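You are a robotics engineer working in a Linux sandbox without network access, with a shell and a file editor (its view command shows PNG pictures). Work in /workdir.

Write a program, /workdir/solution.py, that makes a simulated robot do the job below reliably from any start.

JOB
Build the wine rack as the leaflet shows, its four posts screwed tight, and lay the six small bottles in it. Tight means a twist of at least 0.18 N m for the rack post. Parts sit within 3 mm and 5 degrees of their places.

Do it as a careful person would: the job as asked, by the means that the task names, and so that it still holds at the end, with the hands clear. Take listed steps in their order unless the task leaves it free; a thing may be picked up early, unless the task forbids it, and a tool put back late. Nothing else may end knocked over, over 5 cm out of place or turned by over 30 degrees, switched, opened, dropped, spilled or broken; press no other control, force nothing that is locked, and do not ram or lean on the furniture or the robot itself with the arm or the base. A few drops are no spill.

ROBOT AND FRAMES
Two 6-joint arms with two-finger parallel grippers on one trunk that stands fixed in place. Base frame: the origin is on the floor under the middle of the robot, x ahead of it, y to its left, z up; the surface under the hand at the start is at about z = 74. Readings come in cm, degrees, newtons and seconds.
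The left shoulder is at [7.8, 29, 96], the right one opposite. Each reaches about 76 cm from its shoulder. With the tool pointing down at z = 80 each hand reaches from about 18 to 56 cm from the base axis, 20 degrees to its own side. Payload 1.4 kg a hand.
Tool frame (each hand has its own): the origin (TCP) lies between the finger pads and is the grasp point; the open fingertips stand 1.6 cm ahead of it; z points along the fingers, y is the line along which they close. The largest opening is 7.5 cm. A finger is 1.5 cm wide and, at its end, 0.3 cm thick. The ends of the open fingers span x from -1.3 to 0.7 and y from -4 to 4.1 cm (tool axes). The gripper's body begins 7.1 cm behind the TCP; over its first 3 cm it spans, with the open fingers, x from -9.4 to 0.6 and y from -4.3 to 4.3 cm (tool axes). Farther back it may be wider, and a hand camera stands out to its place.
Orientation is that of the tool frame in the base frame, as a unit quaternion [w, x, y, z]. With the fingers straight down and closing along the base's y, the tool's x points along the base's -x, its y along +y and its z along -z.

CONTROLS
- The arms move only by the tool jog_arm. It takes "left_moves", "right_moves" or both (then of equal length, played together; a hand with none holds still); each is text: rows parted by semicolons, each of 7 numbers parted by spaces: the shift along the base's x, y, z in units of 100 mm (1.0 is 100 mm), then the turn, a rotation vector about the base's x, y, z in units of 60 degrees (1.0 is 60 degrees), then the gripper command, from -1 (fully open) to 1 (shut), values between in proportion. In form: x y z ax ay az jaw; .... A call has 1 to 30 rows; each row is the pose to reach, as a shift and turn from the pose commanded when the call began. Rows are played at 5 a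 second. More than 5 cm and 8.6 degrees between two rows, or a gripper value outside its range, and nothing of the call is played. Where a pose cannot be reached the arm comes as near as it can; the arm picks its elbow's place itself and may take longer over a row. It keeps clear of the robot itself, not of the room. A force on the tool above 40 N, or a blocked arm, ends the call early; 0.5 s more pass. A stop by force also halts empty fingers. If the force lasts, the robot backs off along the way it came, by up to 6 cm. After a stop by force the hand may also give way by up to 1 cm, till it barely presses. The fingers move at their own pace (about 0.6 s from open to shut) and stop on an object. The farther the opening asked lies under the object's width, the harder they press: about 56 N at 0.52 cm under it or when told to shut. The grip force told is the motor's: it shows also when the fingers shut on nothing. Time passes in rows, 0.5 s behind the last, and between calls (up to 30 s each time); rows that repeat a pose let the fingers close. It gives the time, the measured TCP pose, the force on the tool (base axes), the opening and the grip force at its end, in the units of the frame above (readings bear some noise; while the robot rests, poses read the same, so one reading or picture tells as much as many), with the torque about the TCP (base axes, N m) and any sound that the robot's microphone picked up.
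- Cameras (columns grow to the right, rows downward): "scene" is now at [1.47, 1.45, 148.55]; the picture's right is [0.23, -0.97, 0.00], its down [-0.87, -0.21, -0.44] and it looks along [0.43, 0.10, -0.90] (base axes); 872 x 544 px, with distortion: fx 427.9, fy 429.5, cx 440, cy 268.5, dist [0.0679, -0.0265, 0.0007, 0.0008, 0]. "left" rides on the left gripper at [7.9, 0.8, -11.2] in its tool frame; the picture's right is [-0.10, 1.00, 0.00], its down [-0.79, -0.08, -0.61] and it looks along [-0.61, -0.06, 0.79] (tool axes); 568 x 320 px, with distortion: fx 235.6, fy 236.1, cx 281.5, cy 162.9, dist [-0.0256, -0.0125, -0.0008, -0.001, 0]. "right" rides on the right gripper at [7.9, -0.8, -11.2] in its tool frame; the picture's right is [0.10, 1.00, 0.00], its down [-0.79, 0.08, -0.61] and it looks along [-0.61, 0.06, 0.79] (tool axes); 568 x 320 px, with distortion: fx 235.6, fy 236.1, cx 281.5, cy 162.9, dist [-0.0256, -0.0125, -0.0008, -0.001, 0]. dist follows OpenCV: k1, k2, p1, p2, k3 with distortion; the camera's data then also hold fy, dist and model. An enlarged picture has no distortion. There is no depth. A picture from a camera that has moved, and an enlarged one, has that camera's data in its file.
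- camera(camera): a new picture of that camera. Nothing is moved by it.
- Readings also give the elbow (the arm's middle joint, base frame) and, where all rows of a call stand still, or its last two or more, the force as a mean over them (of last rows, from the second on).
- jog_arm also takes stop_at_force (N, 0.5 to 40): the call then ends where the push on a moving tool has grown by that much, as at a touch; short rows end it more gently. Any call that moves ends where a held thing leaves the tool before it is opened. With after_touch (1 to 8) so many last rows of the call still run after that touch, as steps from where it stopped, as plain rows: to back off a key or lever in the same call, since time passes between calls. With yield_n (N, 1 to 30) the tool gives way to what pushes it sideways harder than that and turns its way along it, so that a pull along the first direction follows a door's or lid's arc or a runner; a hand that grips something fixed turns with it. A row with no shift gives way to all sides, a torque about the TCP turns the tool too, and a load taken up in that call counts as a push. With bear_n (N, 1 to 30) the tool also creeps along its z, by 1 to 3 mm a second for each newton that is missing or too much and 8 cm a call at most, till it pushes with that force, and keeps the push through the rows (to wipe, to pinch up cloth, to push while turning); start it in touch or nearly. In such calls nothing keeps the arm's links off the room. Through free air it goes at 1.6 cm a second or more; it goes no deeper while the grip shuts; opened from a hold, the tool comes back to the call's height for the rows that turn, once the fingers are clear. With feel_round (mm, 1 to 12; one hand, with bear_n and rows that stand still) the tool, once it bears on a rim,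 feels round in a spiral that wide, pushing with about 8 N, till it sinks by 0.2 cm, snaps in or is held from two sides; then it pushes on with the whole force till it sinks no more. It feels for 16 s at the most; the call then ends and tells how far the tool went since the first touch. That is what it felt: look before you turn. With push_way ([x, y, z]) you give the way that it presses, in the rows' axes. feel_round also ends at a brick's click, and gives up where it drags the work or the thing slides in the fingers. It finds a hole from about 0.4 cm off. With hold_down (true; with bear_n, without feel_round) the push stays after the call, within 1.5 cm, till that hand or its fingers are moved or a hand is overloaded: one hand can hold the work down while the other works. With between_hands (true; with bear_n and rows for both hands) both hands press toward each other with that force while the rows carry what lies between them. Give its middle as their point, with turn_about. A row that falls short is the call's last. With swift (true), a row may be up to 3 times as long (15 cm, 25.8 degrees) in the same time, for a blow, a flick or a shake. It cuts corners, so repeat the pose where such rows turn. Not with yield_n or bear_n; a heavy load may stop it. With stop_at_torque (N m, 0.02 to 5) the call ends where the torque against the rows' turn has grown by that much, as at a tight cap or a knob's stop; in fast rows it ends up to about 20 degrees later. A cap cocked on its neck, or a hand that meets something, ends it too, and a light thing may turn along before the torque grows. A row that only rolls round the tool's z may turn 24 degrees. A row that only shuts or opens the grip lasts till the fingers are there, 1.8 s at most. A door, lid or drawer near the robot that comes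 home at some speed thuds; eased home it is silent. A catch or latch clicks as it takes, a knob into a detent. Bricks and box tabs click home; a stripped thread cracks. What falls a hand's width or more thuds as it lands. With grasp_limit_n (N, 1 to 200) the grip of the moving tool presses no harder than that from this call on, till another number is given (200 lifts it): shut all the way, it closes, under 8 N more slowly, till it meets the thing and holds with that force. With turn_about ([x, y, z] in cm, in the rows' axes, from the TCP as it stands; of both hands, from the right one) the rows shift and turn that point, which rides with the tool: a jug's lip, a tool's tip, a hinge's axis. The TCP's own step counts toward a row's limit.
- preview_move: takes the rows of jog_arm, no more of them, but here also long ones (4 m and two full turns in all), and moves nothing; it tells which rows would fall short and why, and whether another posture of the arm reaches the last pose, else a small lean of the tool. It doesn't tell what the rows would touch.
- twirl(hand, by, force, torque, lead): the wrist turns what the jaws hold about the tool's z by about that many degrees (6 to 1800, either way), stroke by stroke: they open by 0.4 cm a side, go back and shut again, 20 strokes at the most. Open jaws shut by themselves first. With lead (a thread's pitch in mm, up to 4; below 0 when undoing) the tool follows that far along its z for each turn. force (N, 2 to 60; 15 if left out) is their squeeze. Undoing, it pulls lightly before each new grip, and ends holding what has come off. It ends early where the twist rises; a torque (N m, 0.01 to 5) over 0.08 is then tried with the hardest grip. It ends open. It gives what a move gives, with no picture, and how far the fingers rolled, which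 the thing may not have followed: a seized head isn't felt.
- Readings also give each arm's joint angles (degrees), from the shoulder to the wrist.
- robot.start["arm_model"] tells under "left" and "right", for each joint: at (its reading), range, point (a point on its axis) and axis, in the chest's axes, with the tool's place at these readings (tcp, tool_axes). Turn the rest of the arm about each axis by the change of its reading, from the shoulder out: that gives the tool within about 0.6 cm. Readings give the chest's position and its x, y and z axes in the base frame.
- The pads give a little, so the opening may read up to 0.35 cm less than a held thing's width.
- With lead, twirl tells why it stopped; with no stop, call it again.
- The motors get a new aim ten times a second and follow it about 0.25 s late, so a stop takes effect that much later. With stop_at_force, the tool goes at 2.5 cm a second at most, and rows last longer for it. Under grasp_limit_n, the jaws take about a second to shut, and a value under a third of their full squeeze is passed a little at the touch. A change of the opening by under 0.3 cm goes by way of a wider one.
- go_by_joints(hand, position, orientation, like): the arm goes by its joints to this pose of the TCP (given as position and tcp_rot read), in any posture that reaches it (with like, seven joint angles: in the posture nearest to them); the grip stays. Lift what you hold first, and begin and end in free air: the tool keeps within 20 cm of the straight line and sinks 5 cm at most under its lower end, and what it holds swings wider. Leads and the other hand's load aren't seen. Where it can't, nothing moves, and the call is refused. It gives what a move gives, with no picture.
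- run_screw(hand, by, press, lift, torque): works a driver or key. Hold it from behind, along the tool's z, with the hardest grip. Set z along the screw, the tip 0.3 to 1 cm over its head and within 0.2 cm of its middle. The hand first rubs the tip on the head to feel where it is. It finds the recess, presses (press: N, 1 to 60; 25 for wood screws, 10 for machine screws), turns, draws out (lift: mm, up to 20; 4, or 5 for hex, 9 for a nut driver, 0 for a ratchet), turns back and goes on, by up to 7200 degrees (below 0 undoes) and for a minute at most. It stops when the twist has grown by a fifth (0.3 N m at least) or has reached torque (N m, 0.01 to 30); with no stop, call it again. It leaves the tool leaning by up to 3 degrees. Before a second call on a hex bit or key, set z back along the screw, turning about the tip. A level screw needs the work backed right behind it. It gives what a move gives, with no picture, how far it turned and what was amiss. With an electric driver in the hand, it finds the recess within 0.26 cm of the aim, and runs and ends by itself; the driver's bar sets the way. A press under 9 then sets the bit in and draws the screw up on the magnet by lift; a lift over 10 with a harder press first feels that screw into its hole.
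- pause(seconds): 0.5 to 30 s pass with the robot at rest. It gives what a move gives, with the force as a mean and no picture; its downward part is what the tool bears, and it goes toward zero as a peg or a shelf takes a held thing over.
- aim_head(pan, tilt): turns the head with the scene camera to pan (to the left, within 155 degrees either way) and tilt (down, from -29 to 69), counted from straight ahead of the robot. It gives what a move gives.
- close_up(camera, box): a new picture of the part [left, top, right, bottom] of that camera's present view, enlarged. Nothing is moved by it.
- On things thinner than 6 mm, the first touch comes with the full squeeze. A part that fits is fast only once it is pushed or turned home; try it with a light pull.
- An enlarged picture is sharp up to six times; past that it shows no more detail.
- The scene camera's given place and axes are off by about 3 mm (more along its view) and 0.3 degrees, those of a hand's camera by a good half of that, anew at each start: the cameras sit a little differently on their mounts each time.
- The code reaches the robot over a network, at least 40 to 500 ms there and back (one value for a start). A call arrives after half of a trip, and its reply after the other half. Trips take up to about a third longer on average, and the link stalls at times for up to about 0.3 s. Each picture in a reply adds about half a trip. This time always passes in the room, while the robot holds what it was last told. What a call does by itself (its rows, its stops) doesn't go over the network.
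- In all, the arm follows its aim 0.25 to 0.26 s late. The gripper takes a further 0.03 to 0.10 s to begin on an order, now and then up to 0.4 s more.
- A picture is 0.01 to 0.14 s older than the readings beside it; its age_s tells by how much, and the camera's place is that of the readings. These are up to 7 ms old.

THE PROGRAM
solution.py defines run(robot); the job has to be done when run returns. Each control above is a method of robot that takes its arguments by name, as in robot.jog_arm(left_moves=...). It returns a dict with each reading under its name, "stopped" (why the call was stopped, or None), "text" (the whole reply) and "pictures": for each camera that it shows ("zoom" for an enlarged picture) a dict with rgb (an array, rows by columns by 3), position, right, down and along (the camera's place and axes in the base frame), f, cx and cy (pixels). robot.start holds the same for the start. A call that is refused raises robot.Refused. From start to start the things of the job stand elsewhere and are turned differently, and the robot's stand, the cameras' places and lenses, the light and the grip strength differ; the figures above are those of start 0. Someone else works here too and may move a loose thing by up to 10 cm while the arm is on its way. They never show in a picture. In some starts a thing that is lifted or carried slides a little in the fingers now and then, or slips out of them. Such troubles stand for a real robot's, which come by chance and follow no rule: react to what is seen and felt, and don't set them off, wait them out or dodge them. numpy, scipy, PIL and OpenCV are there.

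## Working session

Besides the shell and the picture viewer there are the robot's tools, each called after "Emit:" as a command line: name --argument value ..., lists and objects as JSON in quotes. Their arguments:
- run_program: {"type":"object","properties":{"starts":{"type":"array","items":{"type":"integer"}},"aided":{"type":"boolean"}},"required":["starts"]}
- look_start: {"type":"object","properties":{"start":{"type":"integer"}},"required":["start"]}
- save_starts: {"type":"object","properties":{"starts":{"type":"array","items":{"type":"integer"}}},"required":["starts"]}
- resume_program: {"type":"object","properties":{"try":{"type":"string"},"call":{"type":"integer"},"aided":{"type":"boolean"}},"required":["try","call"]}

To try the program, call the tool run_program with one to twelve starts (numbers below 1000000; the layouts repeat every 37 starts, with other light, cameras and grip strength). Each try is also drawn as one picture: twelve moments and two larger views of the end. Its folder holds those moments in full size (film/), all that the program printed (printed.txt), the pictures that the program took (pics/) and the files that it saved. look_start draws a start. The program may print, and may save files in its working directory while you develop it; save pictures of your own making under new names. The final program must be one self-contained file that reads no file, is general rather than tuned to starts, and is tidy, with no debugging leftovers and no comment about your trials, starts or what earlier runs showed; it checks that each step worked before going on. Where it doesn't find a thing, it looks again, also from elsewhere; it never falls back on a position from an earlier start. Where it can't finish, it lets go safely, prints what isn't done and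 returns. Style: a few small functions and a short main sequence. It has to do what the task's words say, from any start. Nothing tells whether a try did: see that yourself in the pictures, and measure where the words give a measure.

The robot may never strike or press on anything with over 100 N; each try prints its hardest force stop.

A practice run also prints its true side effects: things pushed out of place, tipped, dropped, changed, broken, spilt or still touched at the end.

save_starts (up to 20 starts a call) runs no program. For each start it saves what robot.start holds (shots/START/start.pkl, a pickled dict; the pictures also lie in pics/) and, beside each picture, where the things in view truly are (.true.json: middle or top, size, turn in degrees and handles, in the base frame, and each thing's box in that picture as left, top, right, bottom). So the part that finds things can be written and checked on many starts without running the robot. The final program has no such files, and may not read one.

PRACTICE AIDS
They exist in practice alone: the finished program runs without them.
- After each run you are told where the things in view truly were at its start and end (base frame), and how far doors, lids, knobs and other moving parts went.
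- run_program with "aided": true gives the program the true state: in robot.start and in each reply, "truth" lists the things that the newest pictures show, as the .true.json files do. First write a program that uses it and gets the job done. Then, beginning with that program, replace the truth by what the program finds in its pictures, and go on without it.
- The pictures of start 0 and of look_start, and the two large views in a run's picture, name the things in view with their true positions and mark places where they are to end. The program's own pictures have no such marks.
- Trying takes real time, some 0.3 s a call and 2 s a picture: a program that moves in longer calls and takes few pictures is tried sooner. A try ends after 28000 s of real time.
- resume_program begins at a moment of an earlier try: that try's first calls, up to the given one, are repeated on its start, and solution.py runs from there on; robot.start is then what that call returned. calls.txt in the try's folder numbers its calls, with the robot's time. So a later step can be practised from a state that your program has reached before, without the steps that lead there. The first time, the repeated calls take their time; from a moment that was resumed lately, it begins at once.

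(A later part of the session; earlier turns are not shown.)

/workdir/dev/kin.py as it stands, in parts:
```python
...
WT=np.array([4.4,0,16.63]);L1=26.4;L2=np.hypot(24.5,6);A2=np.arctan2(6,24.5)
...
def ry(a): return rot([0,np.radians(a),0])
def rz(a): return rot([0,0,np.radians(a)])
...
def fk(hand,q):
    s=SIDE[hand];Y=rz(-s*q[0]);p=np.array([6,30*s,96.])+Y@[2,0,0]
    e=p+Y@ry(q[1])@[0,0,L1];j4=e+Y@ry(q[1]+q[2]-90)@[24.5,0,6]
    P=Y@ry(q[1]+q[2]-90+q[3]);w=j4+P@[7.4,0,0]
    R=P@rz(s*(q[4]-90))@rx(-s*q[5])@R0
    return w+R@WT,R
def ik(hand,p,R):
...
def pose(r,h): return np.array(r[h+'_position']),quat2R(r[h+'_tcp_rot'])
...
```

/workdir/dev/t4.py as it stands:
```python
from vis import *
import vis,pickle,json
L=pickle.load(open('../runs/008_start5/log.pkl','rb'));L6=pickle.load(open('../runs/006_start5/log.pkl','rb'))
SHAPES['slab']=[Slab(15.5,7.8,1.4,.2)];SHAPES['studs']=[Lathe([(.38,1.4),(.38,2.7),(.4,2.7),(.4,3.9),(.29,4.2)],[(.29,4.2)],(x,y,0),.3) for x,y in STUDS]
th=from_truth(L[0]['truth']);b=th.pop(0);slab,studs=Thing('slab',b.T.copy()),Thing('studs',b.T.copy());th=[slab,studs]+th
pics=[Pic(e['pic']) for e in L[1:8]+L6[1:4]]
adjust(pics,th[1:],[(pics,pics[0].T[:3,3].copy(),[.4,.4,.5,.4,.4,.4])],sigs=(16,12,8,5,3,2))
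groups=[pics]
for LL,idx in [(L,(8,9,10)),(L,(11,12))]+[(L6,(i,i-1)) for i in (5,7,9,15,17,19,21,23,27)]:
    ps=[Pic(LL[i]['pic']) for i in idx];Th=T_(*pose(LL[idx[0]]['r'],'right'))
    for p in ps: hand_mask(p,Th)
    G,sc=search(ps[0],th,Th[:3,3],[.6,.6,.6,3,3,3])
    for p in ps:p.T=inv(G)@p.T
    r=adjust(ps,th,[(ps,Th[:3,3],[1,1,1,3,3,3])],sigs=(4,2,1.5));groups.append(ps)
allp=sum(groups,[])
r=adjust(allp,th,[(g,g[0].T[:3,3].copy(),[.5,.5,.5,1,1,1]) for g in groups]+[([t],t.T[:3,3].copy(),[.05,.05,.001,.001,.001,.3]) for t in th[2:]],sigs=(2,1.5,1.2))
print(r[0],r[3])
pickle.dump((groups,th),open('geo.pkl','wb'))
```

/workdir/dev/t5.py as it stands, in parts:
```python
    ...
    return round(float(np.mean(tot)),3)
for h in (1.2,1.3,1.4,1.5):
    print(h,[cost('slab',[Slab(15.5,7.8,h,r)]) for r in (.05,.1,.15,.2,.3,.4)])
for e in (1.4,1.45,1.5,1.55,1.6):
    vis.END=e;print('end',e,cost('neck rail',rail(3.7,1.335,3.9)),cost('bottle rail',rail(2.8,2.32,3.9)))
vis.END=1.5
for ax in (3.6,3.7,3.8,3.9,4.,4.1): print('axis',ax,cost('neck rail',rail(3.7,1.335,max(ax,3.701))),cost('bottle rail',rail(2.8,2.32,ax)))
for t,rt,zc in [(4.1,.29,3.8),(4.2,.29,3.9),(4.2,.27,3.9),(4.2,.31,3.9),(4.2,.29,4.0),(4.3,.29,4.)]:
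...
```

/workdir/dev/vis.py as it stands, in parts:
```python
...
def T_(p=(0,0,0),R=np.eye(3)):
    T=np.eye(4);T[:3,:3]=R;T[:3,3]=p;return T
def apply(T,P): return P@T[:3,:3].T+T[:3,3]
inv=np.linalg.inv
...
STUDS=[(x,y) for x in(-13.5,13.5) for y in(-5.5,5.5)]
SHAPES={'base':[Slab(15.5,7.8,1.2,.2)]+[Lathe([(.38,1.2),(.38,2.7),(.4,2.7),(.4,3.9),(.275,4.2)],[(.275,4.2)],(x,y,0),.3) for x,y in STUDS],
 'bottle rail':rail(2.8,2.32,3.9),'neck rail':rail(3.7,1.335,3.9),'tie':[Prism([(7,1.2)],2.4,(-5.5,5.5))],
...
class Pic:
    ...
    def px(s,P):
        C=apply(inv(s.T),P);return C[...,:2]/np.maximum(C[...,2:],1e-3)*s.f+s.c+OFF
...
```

```bash
cd /workdir/dev; sed -i 's/Slab(15.5,7.8,1.4,.2)/Slab(15.5,7.8,1.5,.2)/; s/(.38,1.4)/(.38,1.5)/g' t4.py t5.py; sed -i 's/^END=1.5/END=1.6/; s/2.32,3.9/2.31,4.0/; s/1.335,3.9/1.32,4.0/; s/Slab(15.5,7.8,1.2,.2)/Slab(15.5,7.8,1.5,.2)/; s/(.38,1.2)/(.38,1.5)/' vis.py; sed -i 's/^vis.END=1.5/vis.END=1.6/; s/(1.2,1.3,1.4,1.5)/(1.4,1.5,1.6)/; s/(1.4,1.45,1.5,1.55,1.6)/(1.5,1.55,1.6,1.65)/; s/(3.6,3.7,3.8,3.9,4.,4.1)/(3.9,3.95,4,4.1)/; s/2.32/2.31/g; s/1.335/1.32/g' t5.py; python3 t4.py | sed 's/np.float64//g';  python3 t5.py
cat > t6.py <<'EOF'
from vis import *
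import pickle
groups,th=pickle.load(open('geo.pkl','rb'))
L=pickle.load(open('../runs/008_start5/log.pkl','rb'))
dq=np.array([.9,-2.15,3.05,-3.6,1.35,1.])
def pieces(w):
    out=[]
    for s in(1,-1):
        y=w/2
        out.append([(x,s*(y+t),z) for x,t,z in[(.7,0,1.6),(-.8,0,1.6),(.7,.3,1.6),(-.8,.3,1.6),(.7,0,-2.5),(-3.6,0,-2.5),(.7,1.1,-2.5),(-3.6,1.1,-2.5)]])
        out.append([(x,s*(y+t),z) for x,t,z in[(.7,0,-2.5),(-3.6,0,-2.5),(.7,1.1,-2.5),(-3.6,1.1,-2.5),(.7,0,-6),(-7,0,-6),(.7,3,-6),(-9.4,3,-6),(.7,3,-7.1),(-9.4,3,-7.1)]])
    box=lambda a,b,c:[(x,y,z) for x in a for y in b for z in c]
    out.append(box((.6,-9.4),(-4.3,4.3),(-7.1,-10.1)))
    out.append([(-4.4+3*np.cos(a),3*np.sin(a),z) for a in np.arange(12)*np.pi/6 for z in(-10,-19)])
    out.append(box((7.2,10.4),(-2.2,.6),(-10.7,-13.9)))
    return [np.array(p,float) for p in out]
ims=[]
for i in (14,16,17,18,13,11):
    e=L[i];p=Pic(e['pic']);Th=T_(*pose(e['r'],'right'))
    if e['cam']=='scene':
        p.T=groups[0][0].T;Th=T_(*fk('right',ik('right',*pose(e['r'],'right'))[0]+dq))
    k=872/p.size[0];im=cv2.resize(p.rgb[...,::-1],None,fx=k,fy=k);im=(255*(im/255.)**.7).astype(np.uint8)
    for P in pieces(e['r']['right_width'])[:7 if e['cam']=='scene' else 5]:
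        cv2.polylines(im,[cv2.convexHull((p.px(apply(Th,P))*k).astype(np.int32))],True,(0,255,0),1)
    if e['cam']=='scene':
        q=ik('right',Th[:3,3],Th[:3,:3])[0];Y=rz(q[0]);w=apply(Th,-WT);Pm=Y@ry(q[1]+q[2]-90+q[3])
        for c,r in((w+Pm@[0,0,4],4),(w+Pm@[0,0,7],3),(w+Pm@[-7.4,0,0],4.5)):
            cv2.circle(im,tuple(p.px(c).astype(int)),int(r*p.f/apply(inv(p.T),c)[2]),(0,0,255))
    ims.append(cv2.resize(im,(872,545 if e['cam']=='scene' else 490)))
cv2.imwrite('t.png',np.vstack([np.hstack(ims[i:i+2]) for i in (0,2,4)]))
EOF
python3 t6.py
```

```text
[((0.94), 2223), ((0.85), 2145), ((0.96), 4081), ((0.92), 2721), ((0.91), 1861), ((0.73), 350), ((0.77), 277), ((0.76), 553), ((0.96), 3021), ((0.94), 2074), ((0.85), 283), ((0.87), 62), ((0.76), 492), ((0.83), 277), ((0.9), 355), ((0.9), 430), ((0.94), 725)] 0.4122309019478622
1.4 [0.775, 0.719, 0.644, 0.567, 0.435, 0.316]
1.5 [0.763, 0.809, 0.833, 0.815, 0.661, 0.476]
1.6 [0.546, 0.634, 0.724, 0.804, 0.863, 0.726]
end 1.5 0.849 0.786
end 1.55 0.871 0.826
end 1.6 0.876 0.841
end 1.65 0.859 0.83
axis 3.9 0.876 0.841
axis 3.95 0.887 0.846
axis 4 0.886 0.843
axis 4.1 0.859 0.822
stud 4.1 0.29 3.8 0.742
stud 4.2 0.29 3.9 0.732
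stud 4.2 0.27 3.9 0.726
stud 4.2 0.31 3.9 0.719
stud 4.2 0.29 4.0 0.727
stud 4.3 0.29 4.0 0.616
post 6.8 [0.716, 0.729, 0.725]
post 6.9 [0.765, 0.782, 0.777]
post 7 [0.787, 0.802, 0.796]
post 7.1 [0.735, 0.749, 0.744]
post 7.2 [0.695, 0.709, 0.704]
```

View /workdir/dev/t.png

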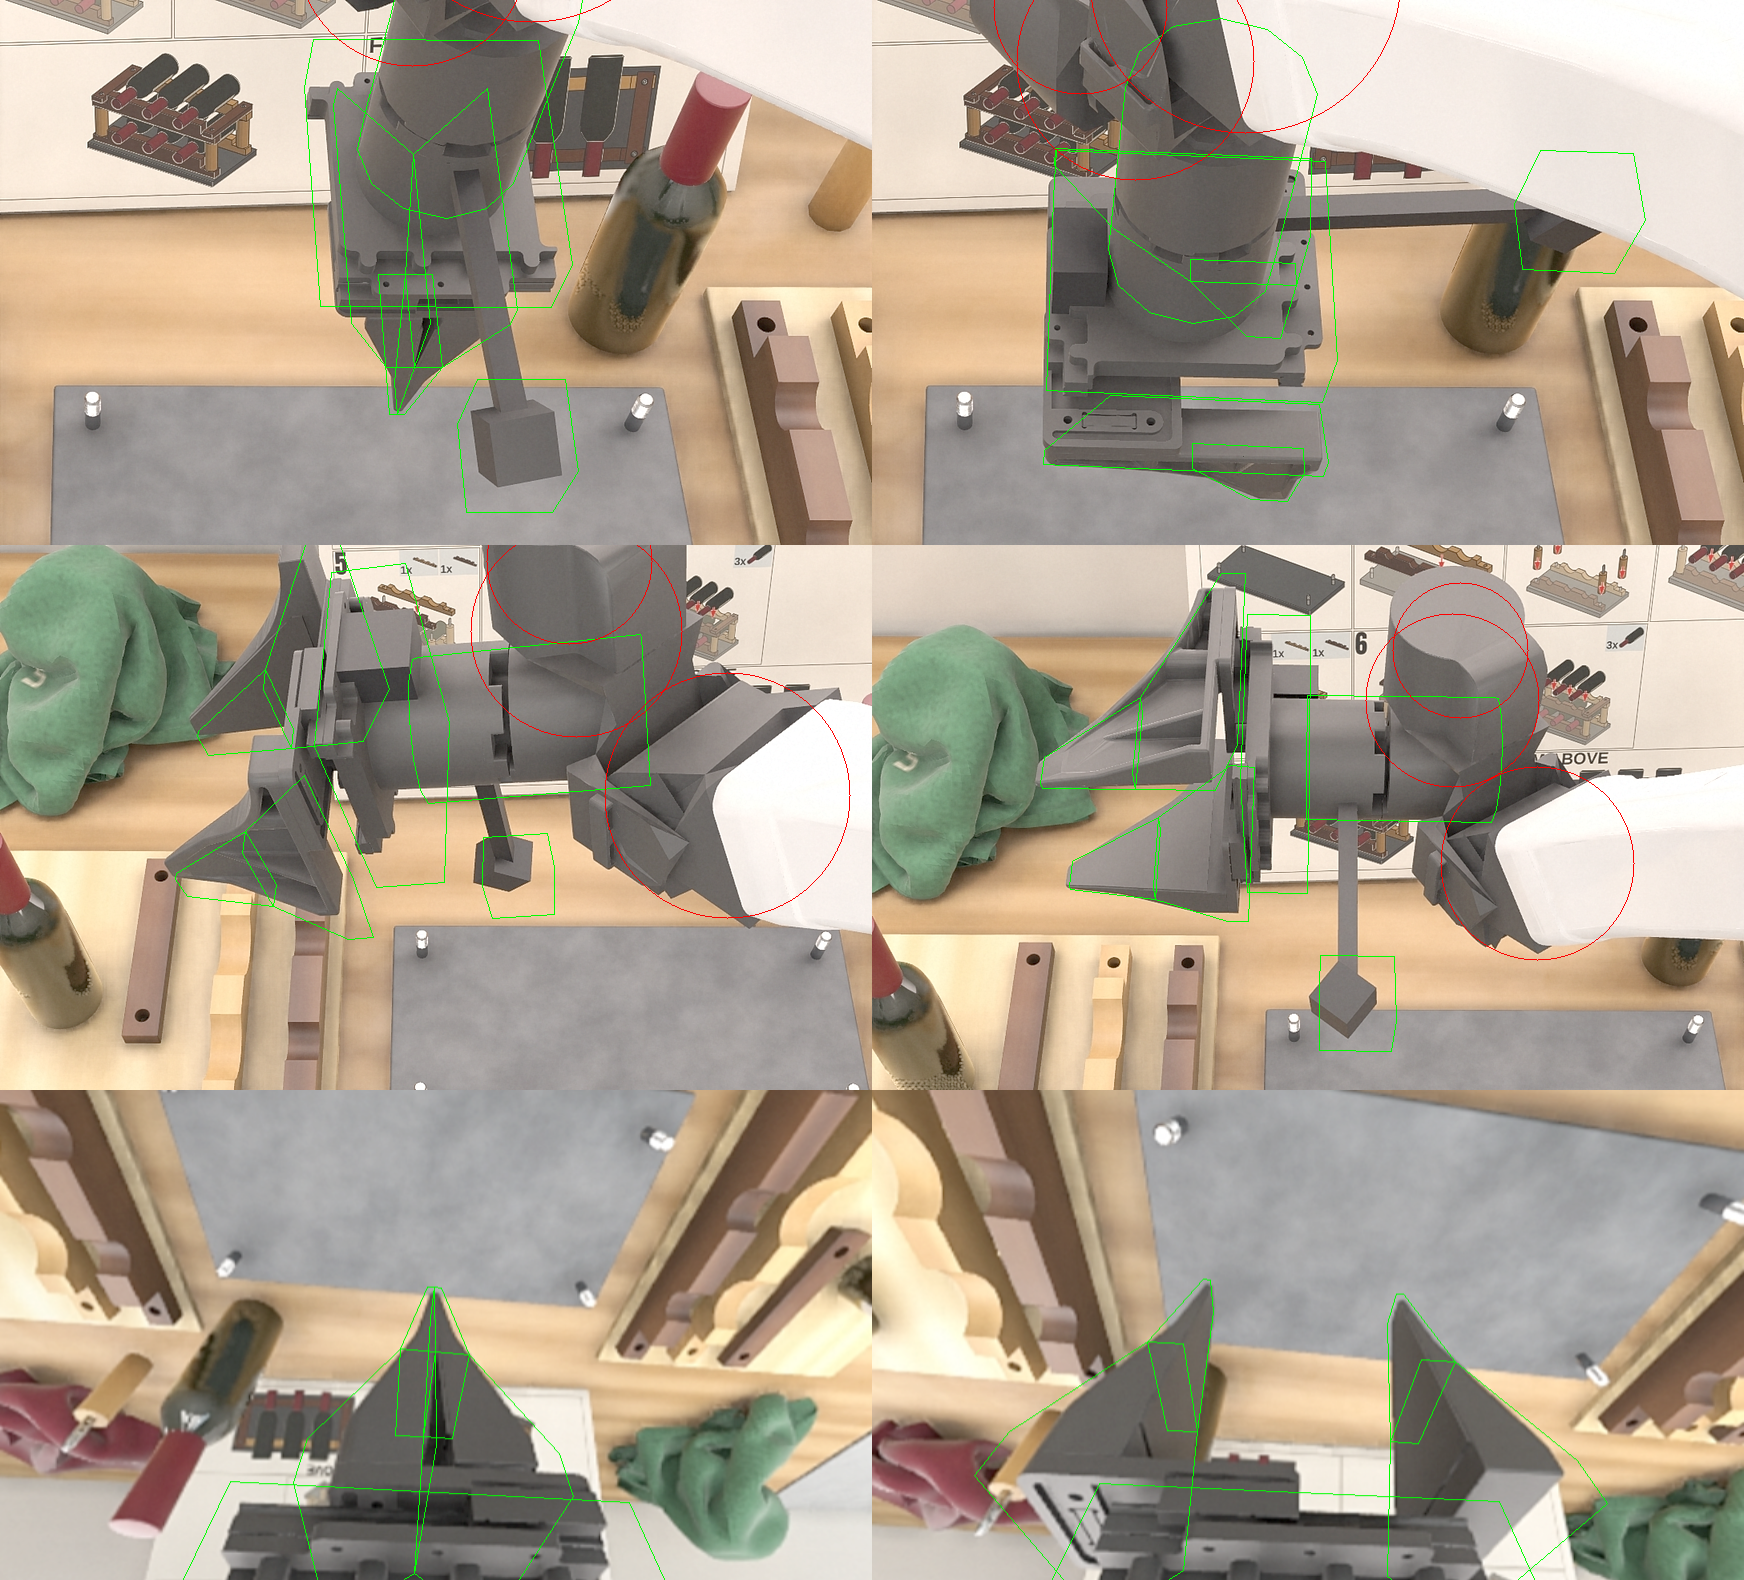

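```bash
cd /workdir; ls -la . dev; cat dev/kin.py; cat dev/xl.py
```

```text
.:
total 32
drwxr-xr-x  7 agent agent 4096 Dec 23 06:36 .
drwxr-xr-x 22 root  root  4096 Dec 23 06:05 ..
drwxr-xr-x  3 agent agent 4096 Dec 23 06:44 dev
drwxr-xr-x  2 agent agent 4096 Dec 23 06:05 pics
drwxr-xr-x 11 agent agent 4096 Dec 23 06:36 runs
drwxr-xr-x 38 agent agent 4096 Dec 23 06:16 shots
-rw-r--r--  1 agent agent 1306 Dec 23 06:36 solution.py
drwxr-xr-x  3 agent agent 4096 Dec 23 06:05 start0

dev:
total 256416
drwxr-xr-x 3 agent agent      4096 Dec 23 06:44 .
drwxr-xr-x 7 agent agent      4096 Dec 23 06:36 ..
drwxr-xr-x 2 agent agent      4096 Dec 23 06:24 __pycache__
-rw-r--r-- 1 agent agent 247757449 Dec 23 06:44 geo.pkl
-rw-r--r-- 1 agent agent      2791 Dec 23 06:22 kin.py
-rw-r--r-- 1 agent agent      1105 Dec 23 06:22 kin0.py
-rw-r--r-- 1 agent agent    228961 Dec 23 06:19 lay0.png
-rw-r--r-- 1 agent agent    229151 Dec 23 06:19 lay1.png
-rw-r--r-- 1 agent agent    227131 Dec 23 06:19 lay2.png
-rw-r--r-- 1 agent agent      2088 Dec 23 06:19 layouts.py
-rw-r--r-- 1 agent agent   2948406 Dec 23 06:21 m0.png
-rw-r--r-- 1 agent agent   3671674 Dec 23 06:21 m1.png
-rw-r--r-- 1 agent agent      1820 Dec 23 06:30 meas.py
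-rw-r--r-- 1 agent agent   3662633 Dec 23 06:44 t.png
-rw-r--r-- 1 agent agent    450093 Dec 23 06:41 t1.png
-rw-r--r-- 1 agent agent       636 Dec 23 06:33 t1.py
-rw-r--r-- 1 agent agent   2677430 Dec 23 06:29 t2.png
-rw-r--r-- 1 agent agent       729 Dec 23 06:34 t2.py
-rw-r--r-- 1 agent agent    628290 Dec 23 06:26 t3.png
-rw-r--r-- 1 agent agent      2041 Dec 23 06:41 t3.py
-rw-r--r-- 1 agent agent      1195 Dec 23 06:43 t4.py
-rw-r--r-- 1 agent agent      1416 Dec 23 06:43 t5.py
-rw-r--r-- 1 agent agent      1809 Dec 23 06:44 t6.py
-rw-r--r-- 1 agent agent     10832 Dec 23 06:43 vis.py
-rw-r--r-- 1 agent agent      2733 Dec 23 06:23 xl.py
import numpy as np
from scipy.spatial.transform import Rotation as Ro
np.set_printoptions(precision=3,suppress=True,linewidth=160)
SIDE={'left':1,'right':-1}
R0=np.array([[0,0,1.],[0,1,0],[-1,0,0]])
LO=np.array([-148,-88,2,-88,2,-118.]);HI=np.array([173,118,175,88,178,118.])
WT=np.array([4.4,0,16.63]);L1=26.4;L2=np.hypot(24.5,6);A2=np.arctan2(6,24.5)
def rot(v): return Ro.from_rotvec(v).as_matrix()
def rx(a): return rot([np.radians(a),0,0])
def ry(a): return rot([0,np.radians(a),0])
def rz(a): return rot([0,0,np.radians(a)])
def rv(R): return np.degrees(Ro.from_matrix(R).as_rotvec())
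def fk(hand,q):
    s=SIDE[hand];Y=rz(-s*q[0]);p=np.array([6,30*s,96.])+Y@[2,0,0]
    e=p+Y@ry(q[1])@[0,0,L1];j4=e+Y@ry(q[1]+q[2]-90)@[24.5,0,6]
    P=Y@ry(q[1]+q[2]-90+q[3]);w=j4+P@[7.4,0,0]
    R=P@rz(s*(q[4]-90))@rx(-s*q[5])@R0
    return w+R@WT,R
def ik(hand,p,R):
    s=SIDE[hand];p=np.asarray(p,float)
    w=p-R@WT-[6,30*s,96]
    yaw=np.arctan2(w[...,1],w[...,0]);c,n=np.cos(yaw),np.sin(yaw)
    M=R@R0.T
    m0=c[...,None]*M[...,0,:]+n[...,None]*M[...,1,:];m1=-n[...,None]*M[...,0,:]+c[...,None]*M[...,1,:];m2=M[...,2,:]
    phi=np.arctan2(-m2[...,0],m0[...,0]);beta=np.arcsin(np.clip(m1[...,0],-1,1));gam=np.arctan2(-m1[...,2],m1[...,1])
    r=np.hypot(w[...,0],w[...,1])-7.4*np.cos(phi)-2;z=w[...,2]+7.4*np.sin(phi)
    d=np.hypot(r,z)
    bend=np.arccos(np.clip((d*d-L1*L1-L2*L2)/(2*L1*L2),-1,1))
    q2=np.arctan2(r,z)-np.arctan2(L2*np.sin(bend),L1+L2*np.cos(bend))
    q3=bend+A2
    q=np.degrees(np.stack([-s*yaw,q2,q3,phi-q2-q3+np.pi/2,s*beta+np.pi/2,-s*gam],-1))
    margin=np.minimum(np.minimum(q-LO,HI-q).min(-1),(L1+L2-d)*5)
    return q,margin
DOWN=np.diag([-1,1,-1.])
def quat2R(q): return Ro.from_quat([q[1],q[2],q[3],q[0]]).as_matrix()
def R2quat(R):
    x,y,z,w=Ro.from_matrix(R).as_quat();return [w,x,y,z]
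def pose(r,h): return np.array(r[h+'_position']),quat2R(r[h+'_tcp_rot'])
def joints(r,h): return np.delete(r[h+'_joint angles'],2)
if __name__=='__main__':
    import pickle
    for s in range(4):
        d=pickle.load(open(f'../shots/{s}/start.pkl','rb'))
        for h in SIDE:
            p,R=pose(d,h);q=joints(d,h);p2,R2=fk(h,q)
            print(p2-p,rv(R2@R.T),ik(h,p,R)[0]-q)
    # reach with a vertical tool
    for z in (76,80,84,88,92,96,100,104):
      out=[]
      for psi in (0,45,90,110):
        rs=[r for r in np.arange(5,70,.5) if ik('left',[6+r,30,z],rz(psi)@DOWN)[1]>2]
        out.append((psi,min(rs),max(rs)) if rs else None)
      print(z,[tuple(map(float,o)) if o else None for o in out])
    for tilt in (10,20,30,45):
        out=[]
        for z in (76,82,88,95,102):
            rs=[r for r in np.arange(5,80,.5) if ik('left',[6+r,30,z],ry(-tilt)@DOWN)[1]>2]
            out.append((z,float(min(rs)),float(max(rs))))
        print(tilt,out)
"""experiment helpers"""
import pickle,os
from kin import *
class X:
    def __init__(s,robot):
        s.robot=robot;s.r=robot.start;s.jaw={'left':-1,'right':-1};s.log=[];s.n=0
        s.cmd={h:pose(s.r,h) for h in SIDE}
    def rows(s,h,poses,jaw=None):
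        p0,R0_=s.cmd[h]
        if jaw is not None: s.jaw[h]=jaw
        return ';'.join(' '.join('%.5f'%v for v in [*((p-p0)/10),*(rv(R@R0_.T)/60),s.jaw[h]]) for p,R in poses)
    def play(s,plans,jaw=None,**kw):
        n=max(len(v) for v in plans.values())
        for k in range(0,n,30):
            pl={h:(v+[v[-1]]*(n-len(v)))[k:k+30] for h,v in plans.items()}
            s.r=s.robot.jog_arm(**{h+'_moves':s.rows(h,v,jaw) for h,v in pl.items()},**kw)
            for h,v in pl.items(): s.cmd[h]=v[-1]
            if s.r['stopped']:
                print('STOP',s.r['stopped'])
                for h in pl: s.cmd[h]=pose(s.r,h)
                break
        return s.r
    def line(s,h,p,R,step=3,ang=6,n=1):
        p0,R0_=s.cmd[h];p=np.array(p,float);v=rv(R@R0_.T)
        n=max(n,int(np.ceil(max(np.linalg.norm(p-p0)/step,np.linalg.norm(v)/ang))))
        return [(p0+(p-p0)*k/n,rot(np.radians(v)*k/n)@R0_) for k in range(1,n+1)]
    def jpath(s,h,q):
        q0=ik(h,*s.cmd[h])[0];q=np.array(q,float)
        for n in range(1,200):
            P=[fk(h,q0+(q-q0)*k/n) for k in range(n+1)]
            if all(np.linalg.norm(a[0]-b[0])<4 and np.linalg.norm(rv(a[1]@b[1].T))<8 for a,b in zip(P,P[1:])): return P[1:]
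    def go(s,h,p,R,jaw=None,**kw): return s.play({h:s.line(h,p,R)},jaw,**kw)
    def goj(s,h,p,R): return s.play({h:s.jpath(h,ik(h,p,R)[0])})
    def err(s,h,p=None,R=None):
        if p is None: p,R=s.cmd[h]
        a,b=pose(s.r,h);return np.r_[a-p,rv(b@R.T)]
    def park(s,hands=('left','right')):
        pl={}
        for h in hands:
            q=ik(h,*s.cmd[h])[0];q[1]-=12;q[2]-=0;q[3]-=8
            pl[h]=s.jpath(h,q)
        s.play(pl)
        s.play({h:s.jpath(h,[-95,-20,110,65,90,0]) for h in hands})
    def shot(s,cam,box=None,tag=''):
        r=s.robot.camera(camera=cam) if box is None else s.robot.close_up(camera=cam,box=[int(round(b)) for b in box])
        pic=list(r['pictures'].values())[0]
        s.log.append(dict(tag=tag,cam=cam,pic=pic,r={k:v for k,v in s.r.items() if k!='pictures'},truth=r.get('truth'),cmd=dict(s.cmd)))
        return pic
    def save(s): pickle.dump(s.log,open('log.pkl','wb'))
def project(c,P):
    d=np.asarray(P,float)-c['position'];z=d@c['along'];x=d@c['right']/z;y=d@c['down']/z
    if 'dist' in c:
        k1,k2,p1,p2,k3=c['dist'];r2=x*x+y*y;g=1+k1*r2+k2*r2*r2
        x,y=x*g+2*p1*x*y+p2*(r2+2*x*x),y*g+p1*(r2+2*y*y)+2*p2*x*y
    return np.stack([c['cx']+c['f']*x,c['cy']+c.get('fy',c['f'])*y],-1)
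```

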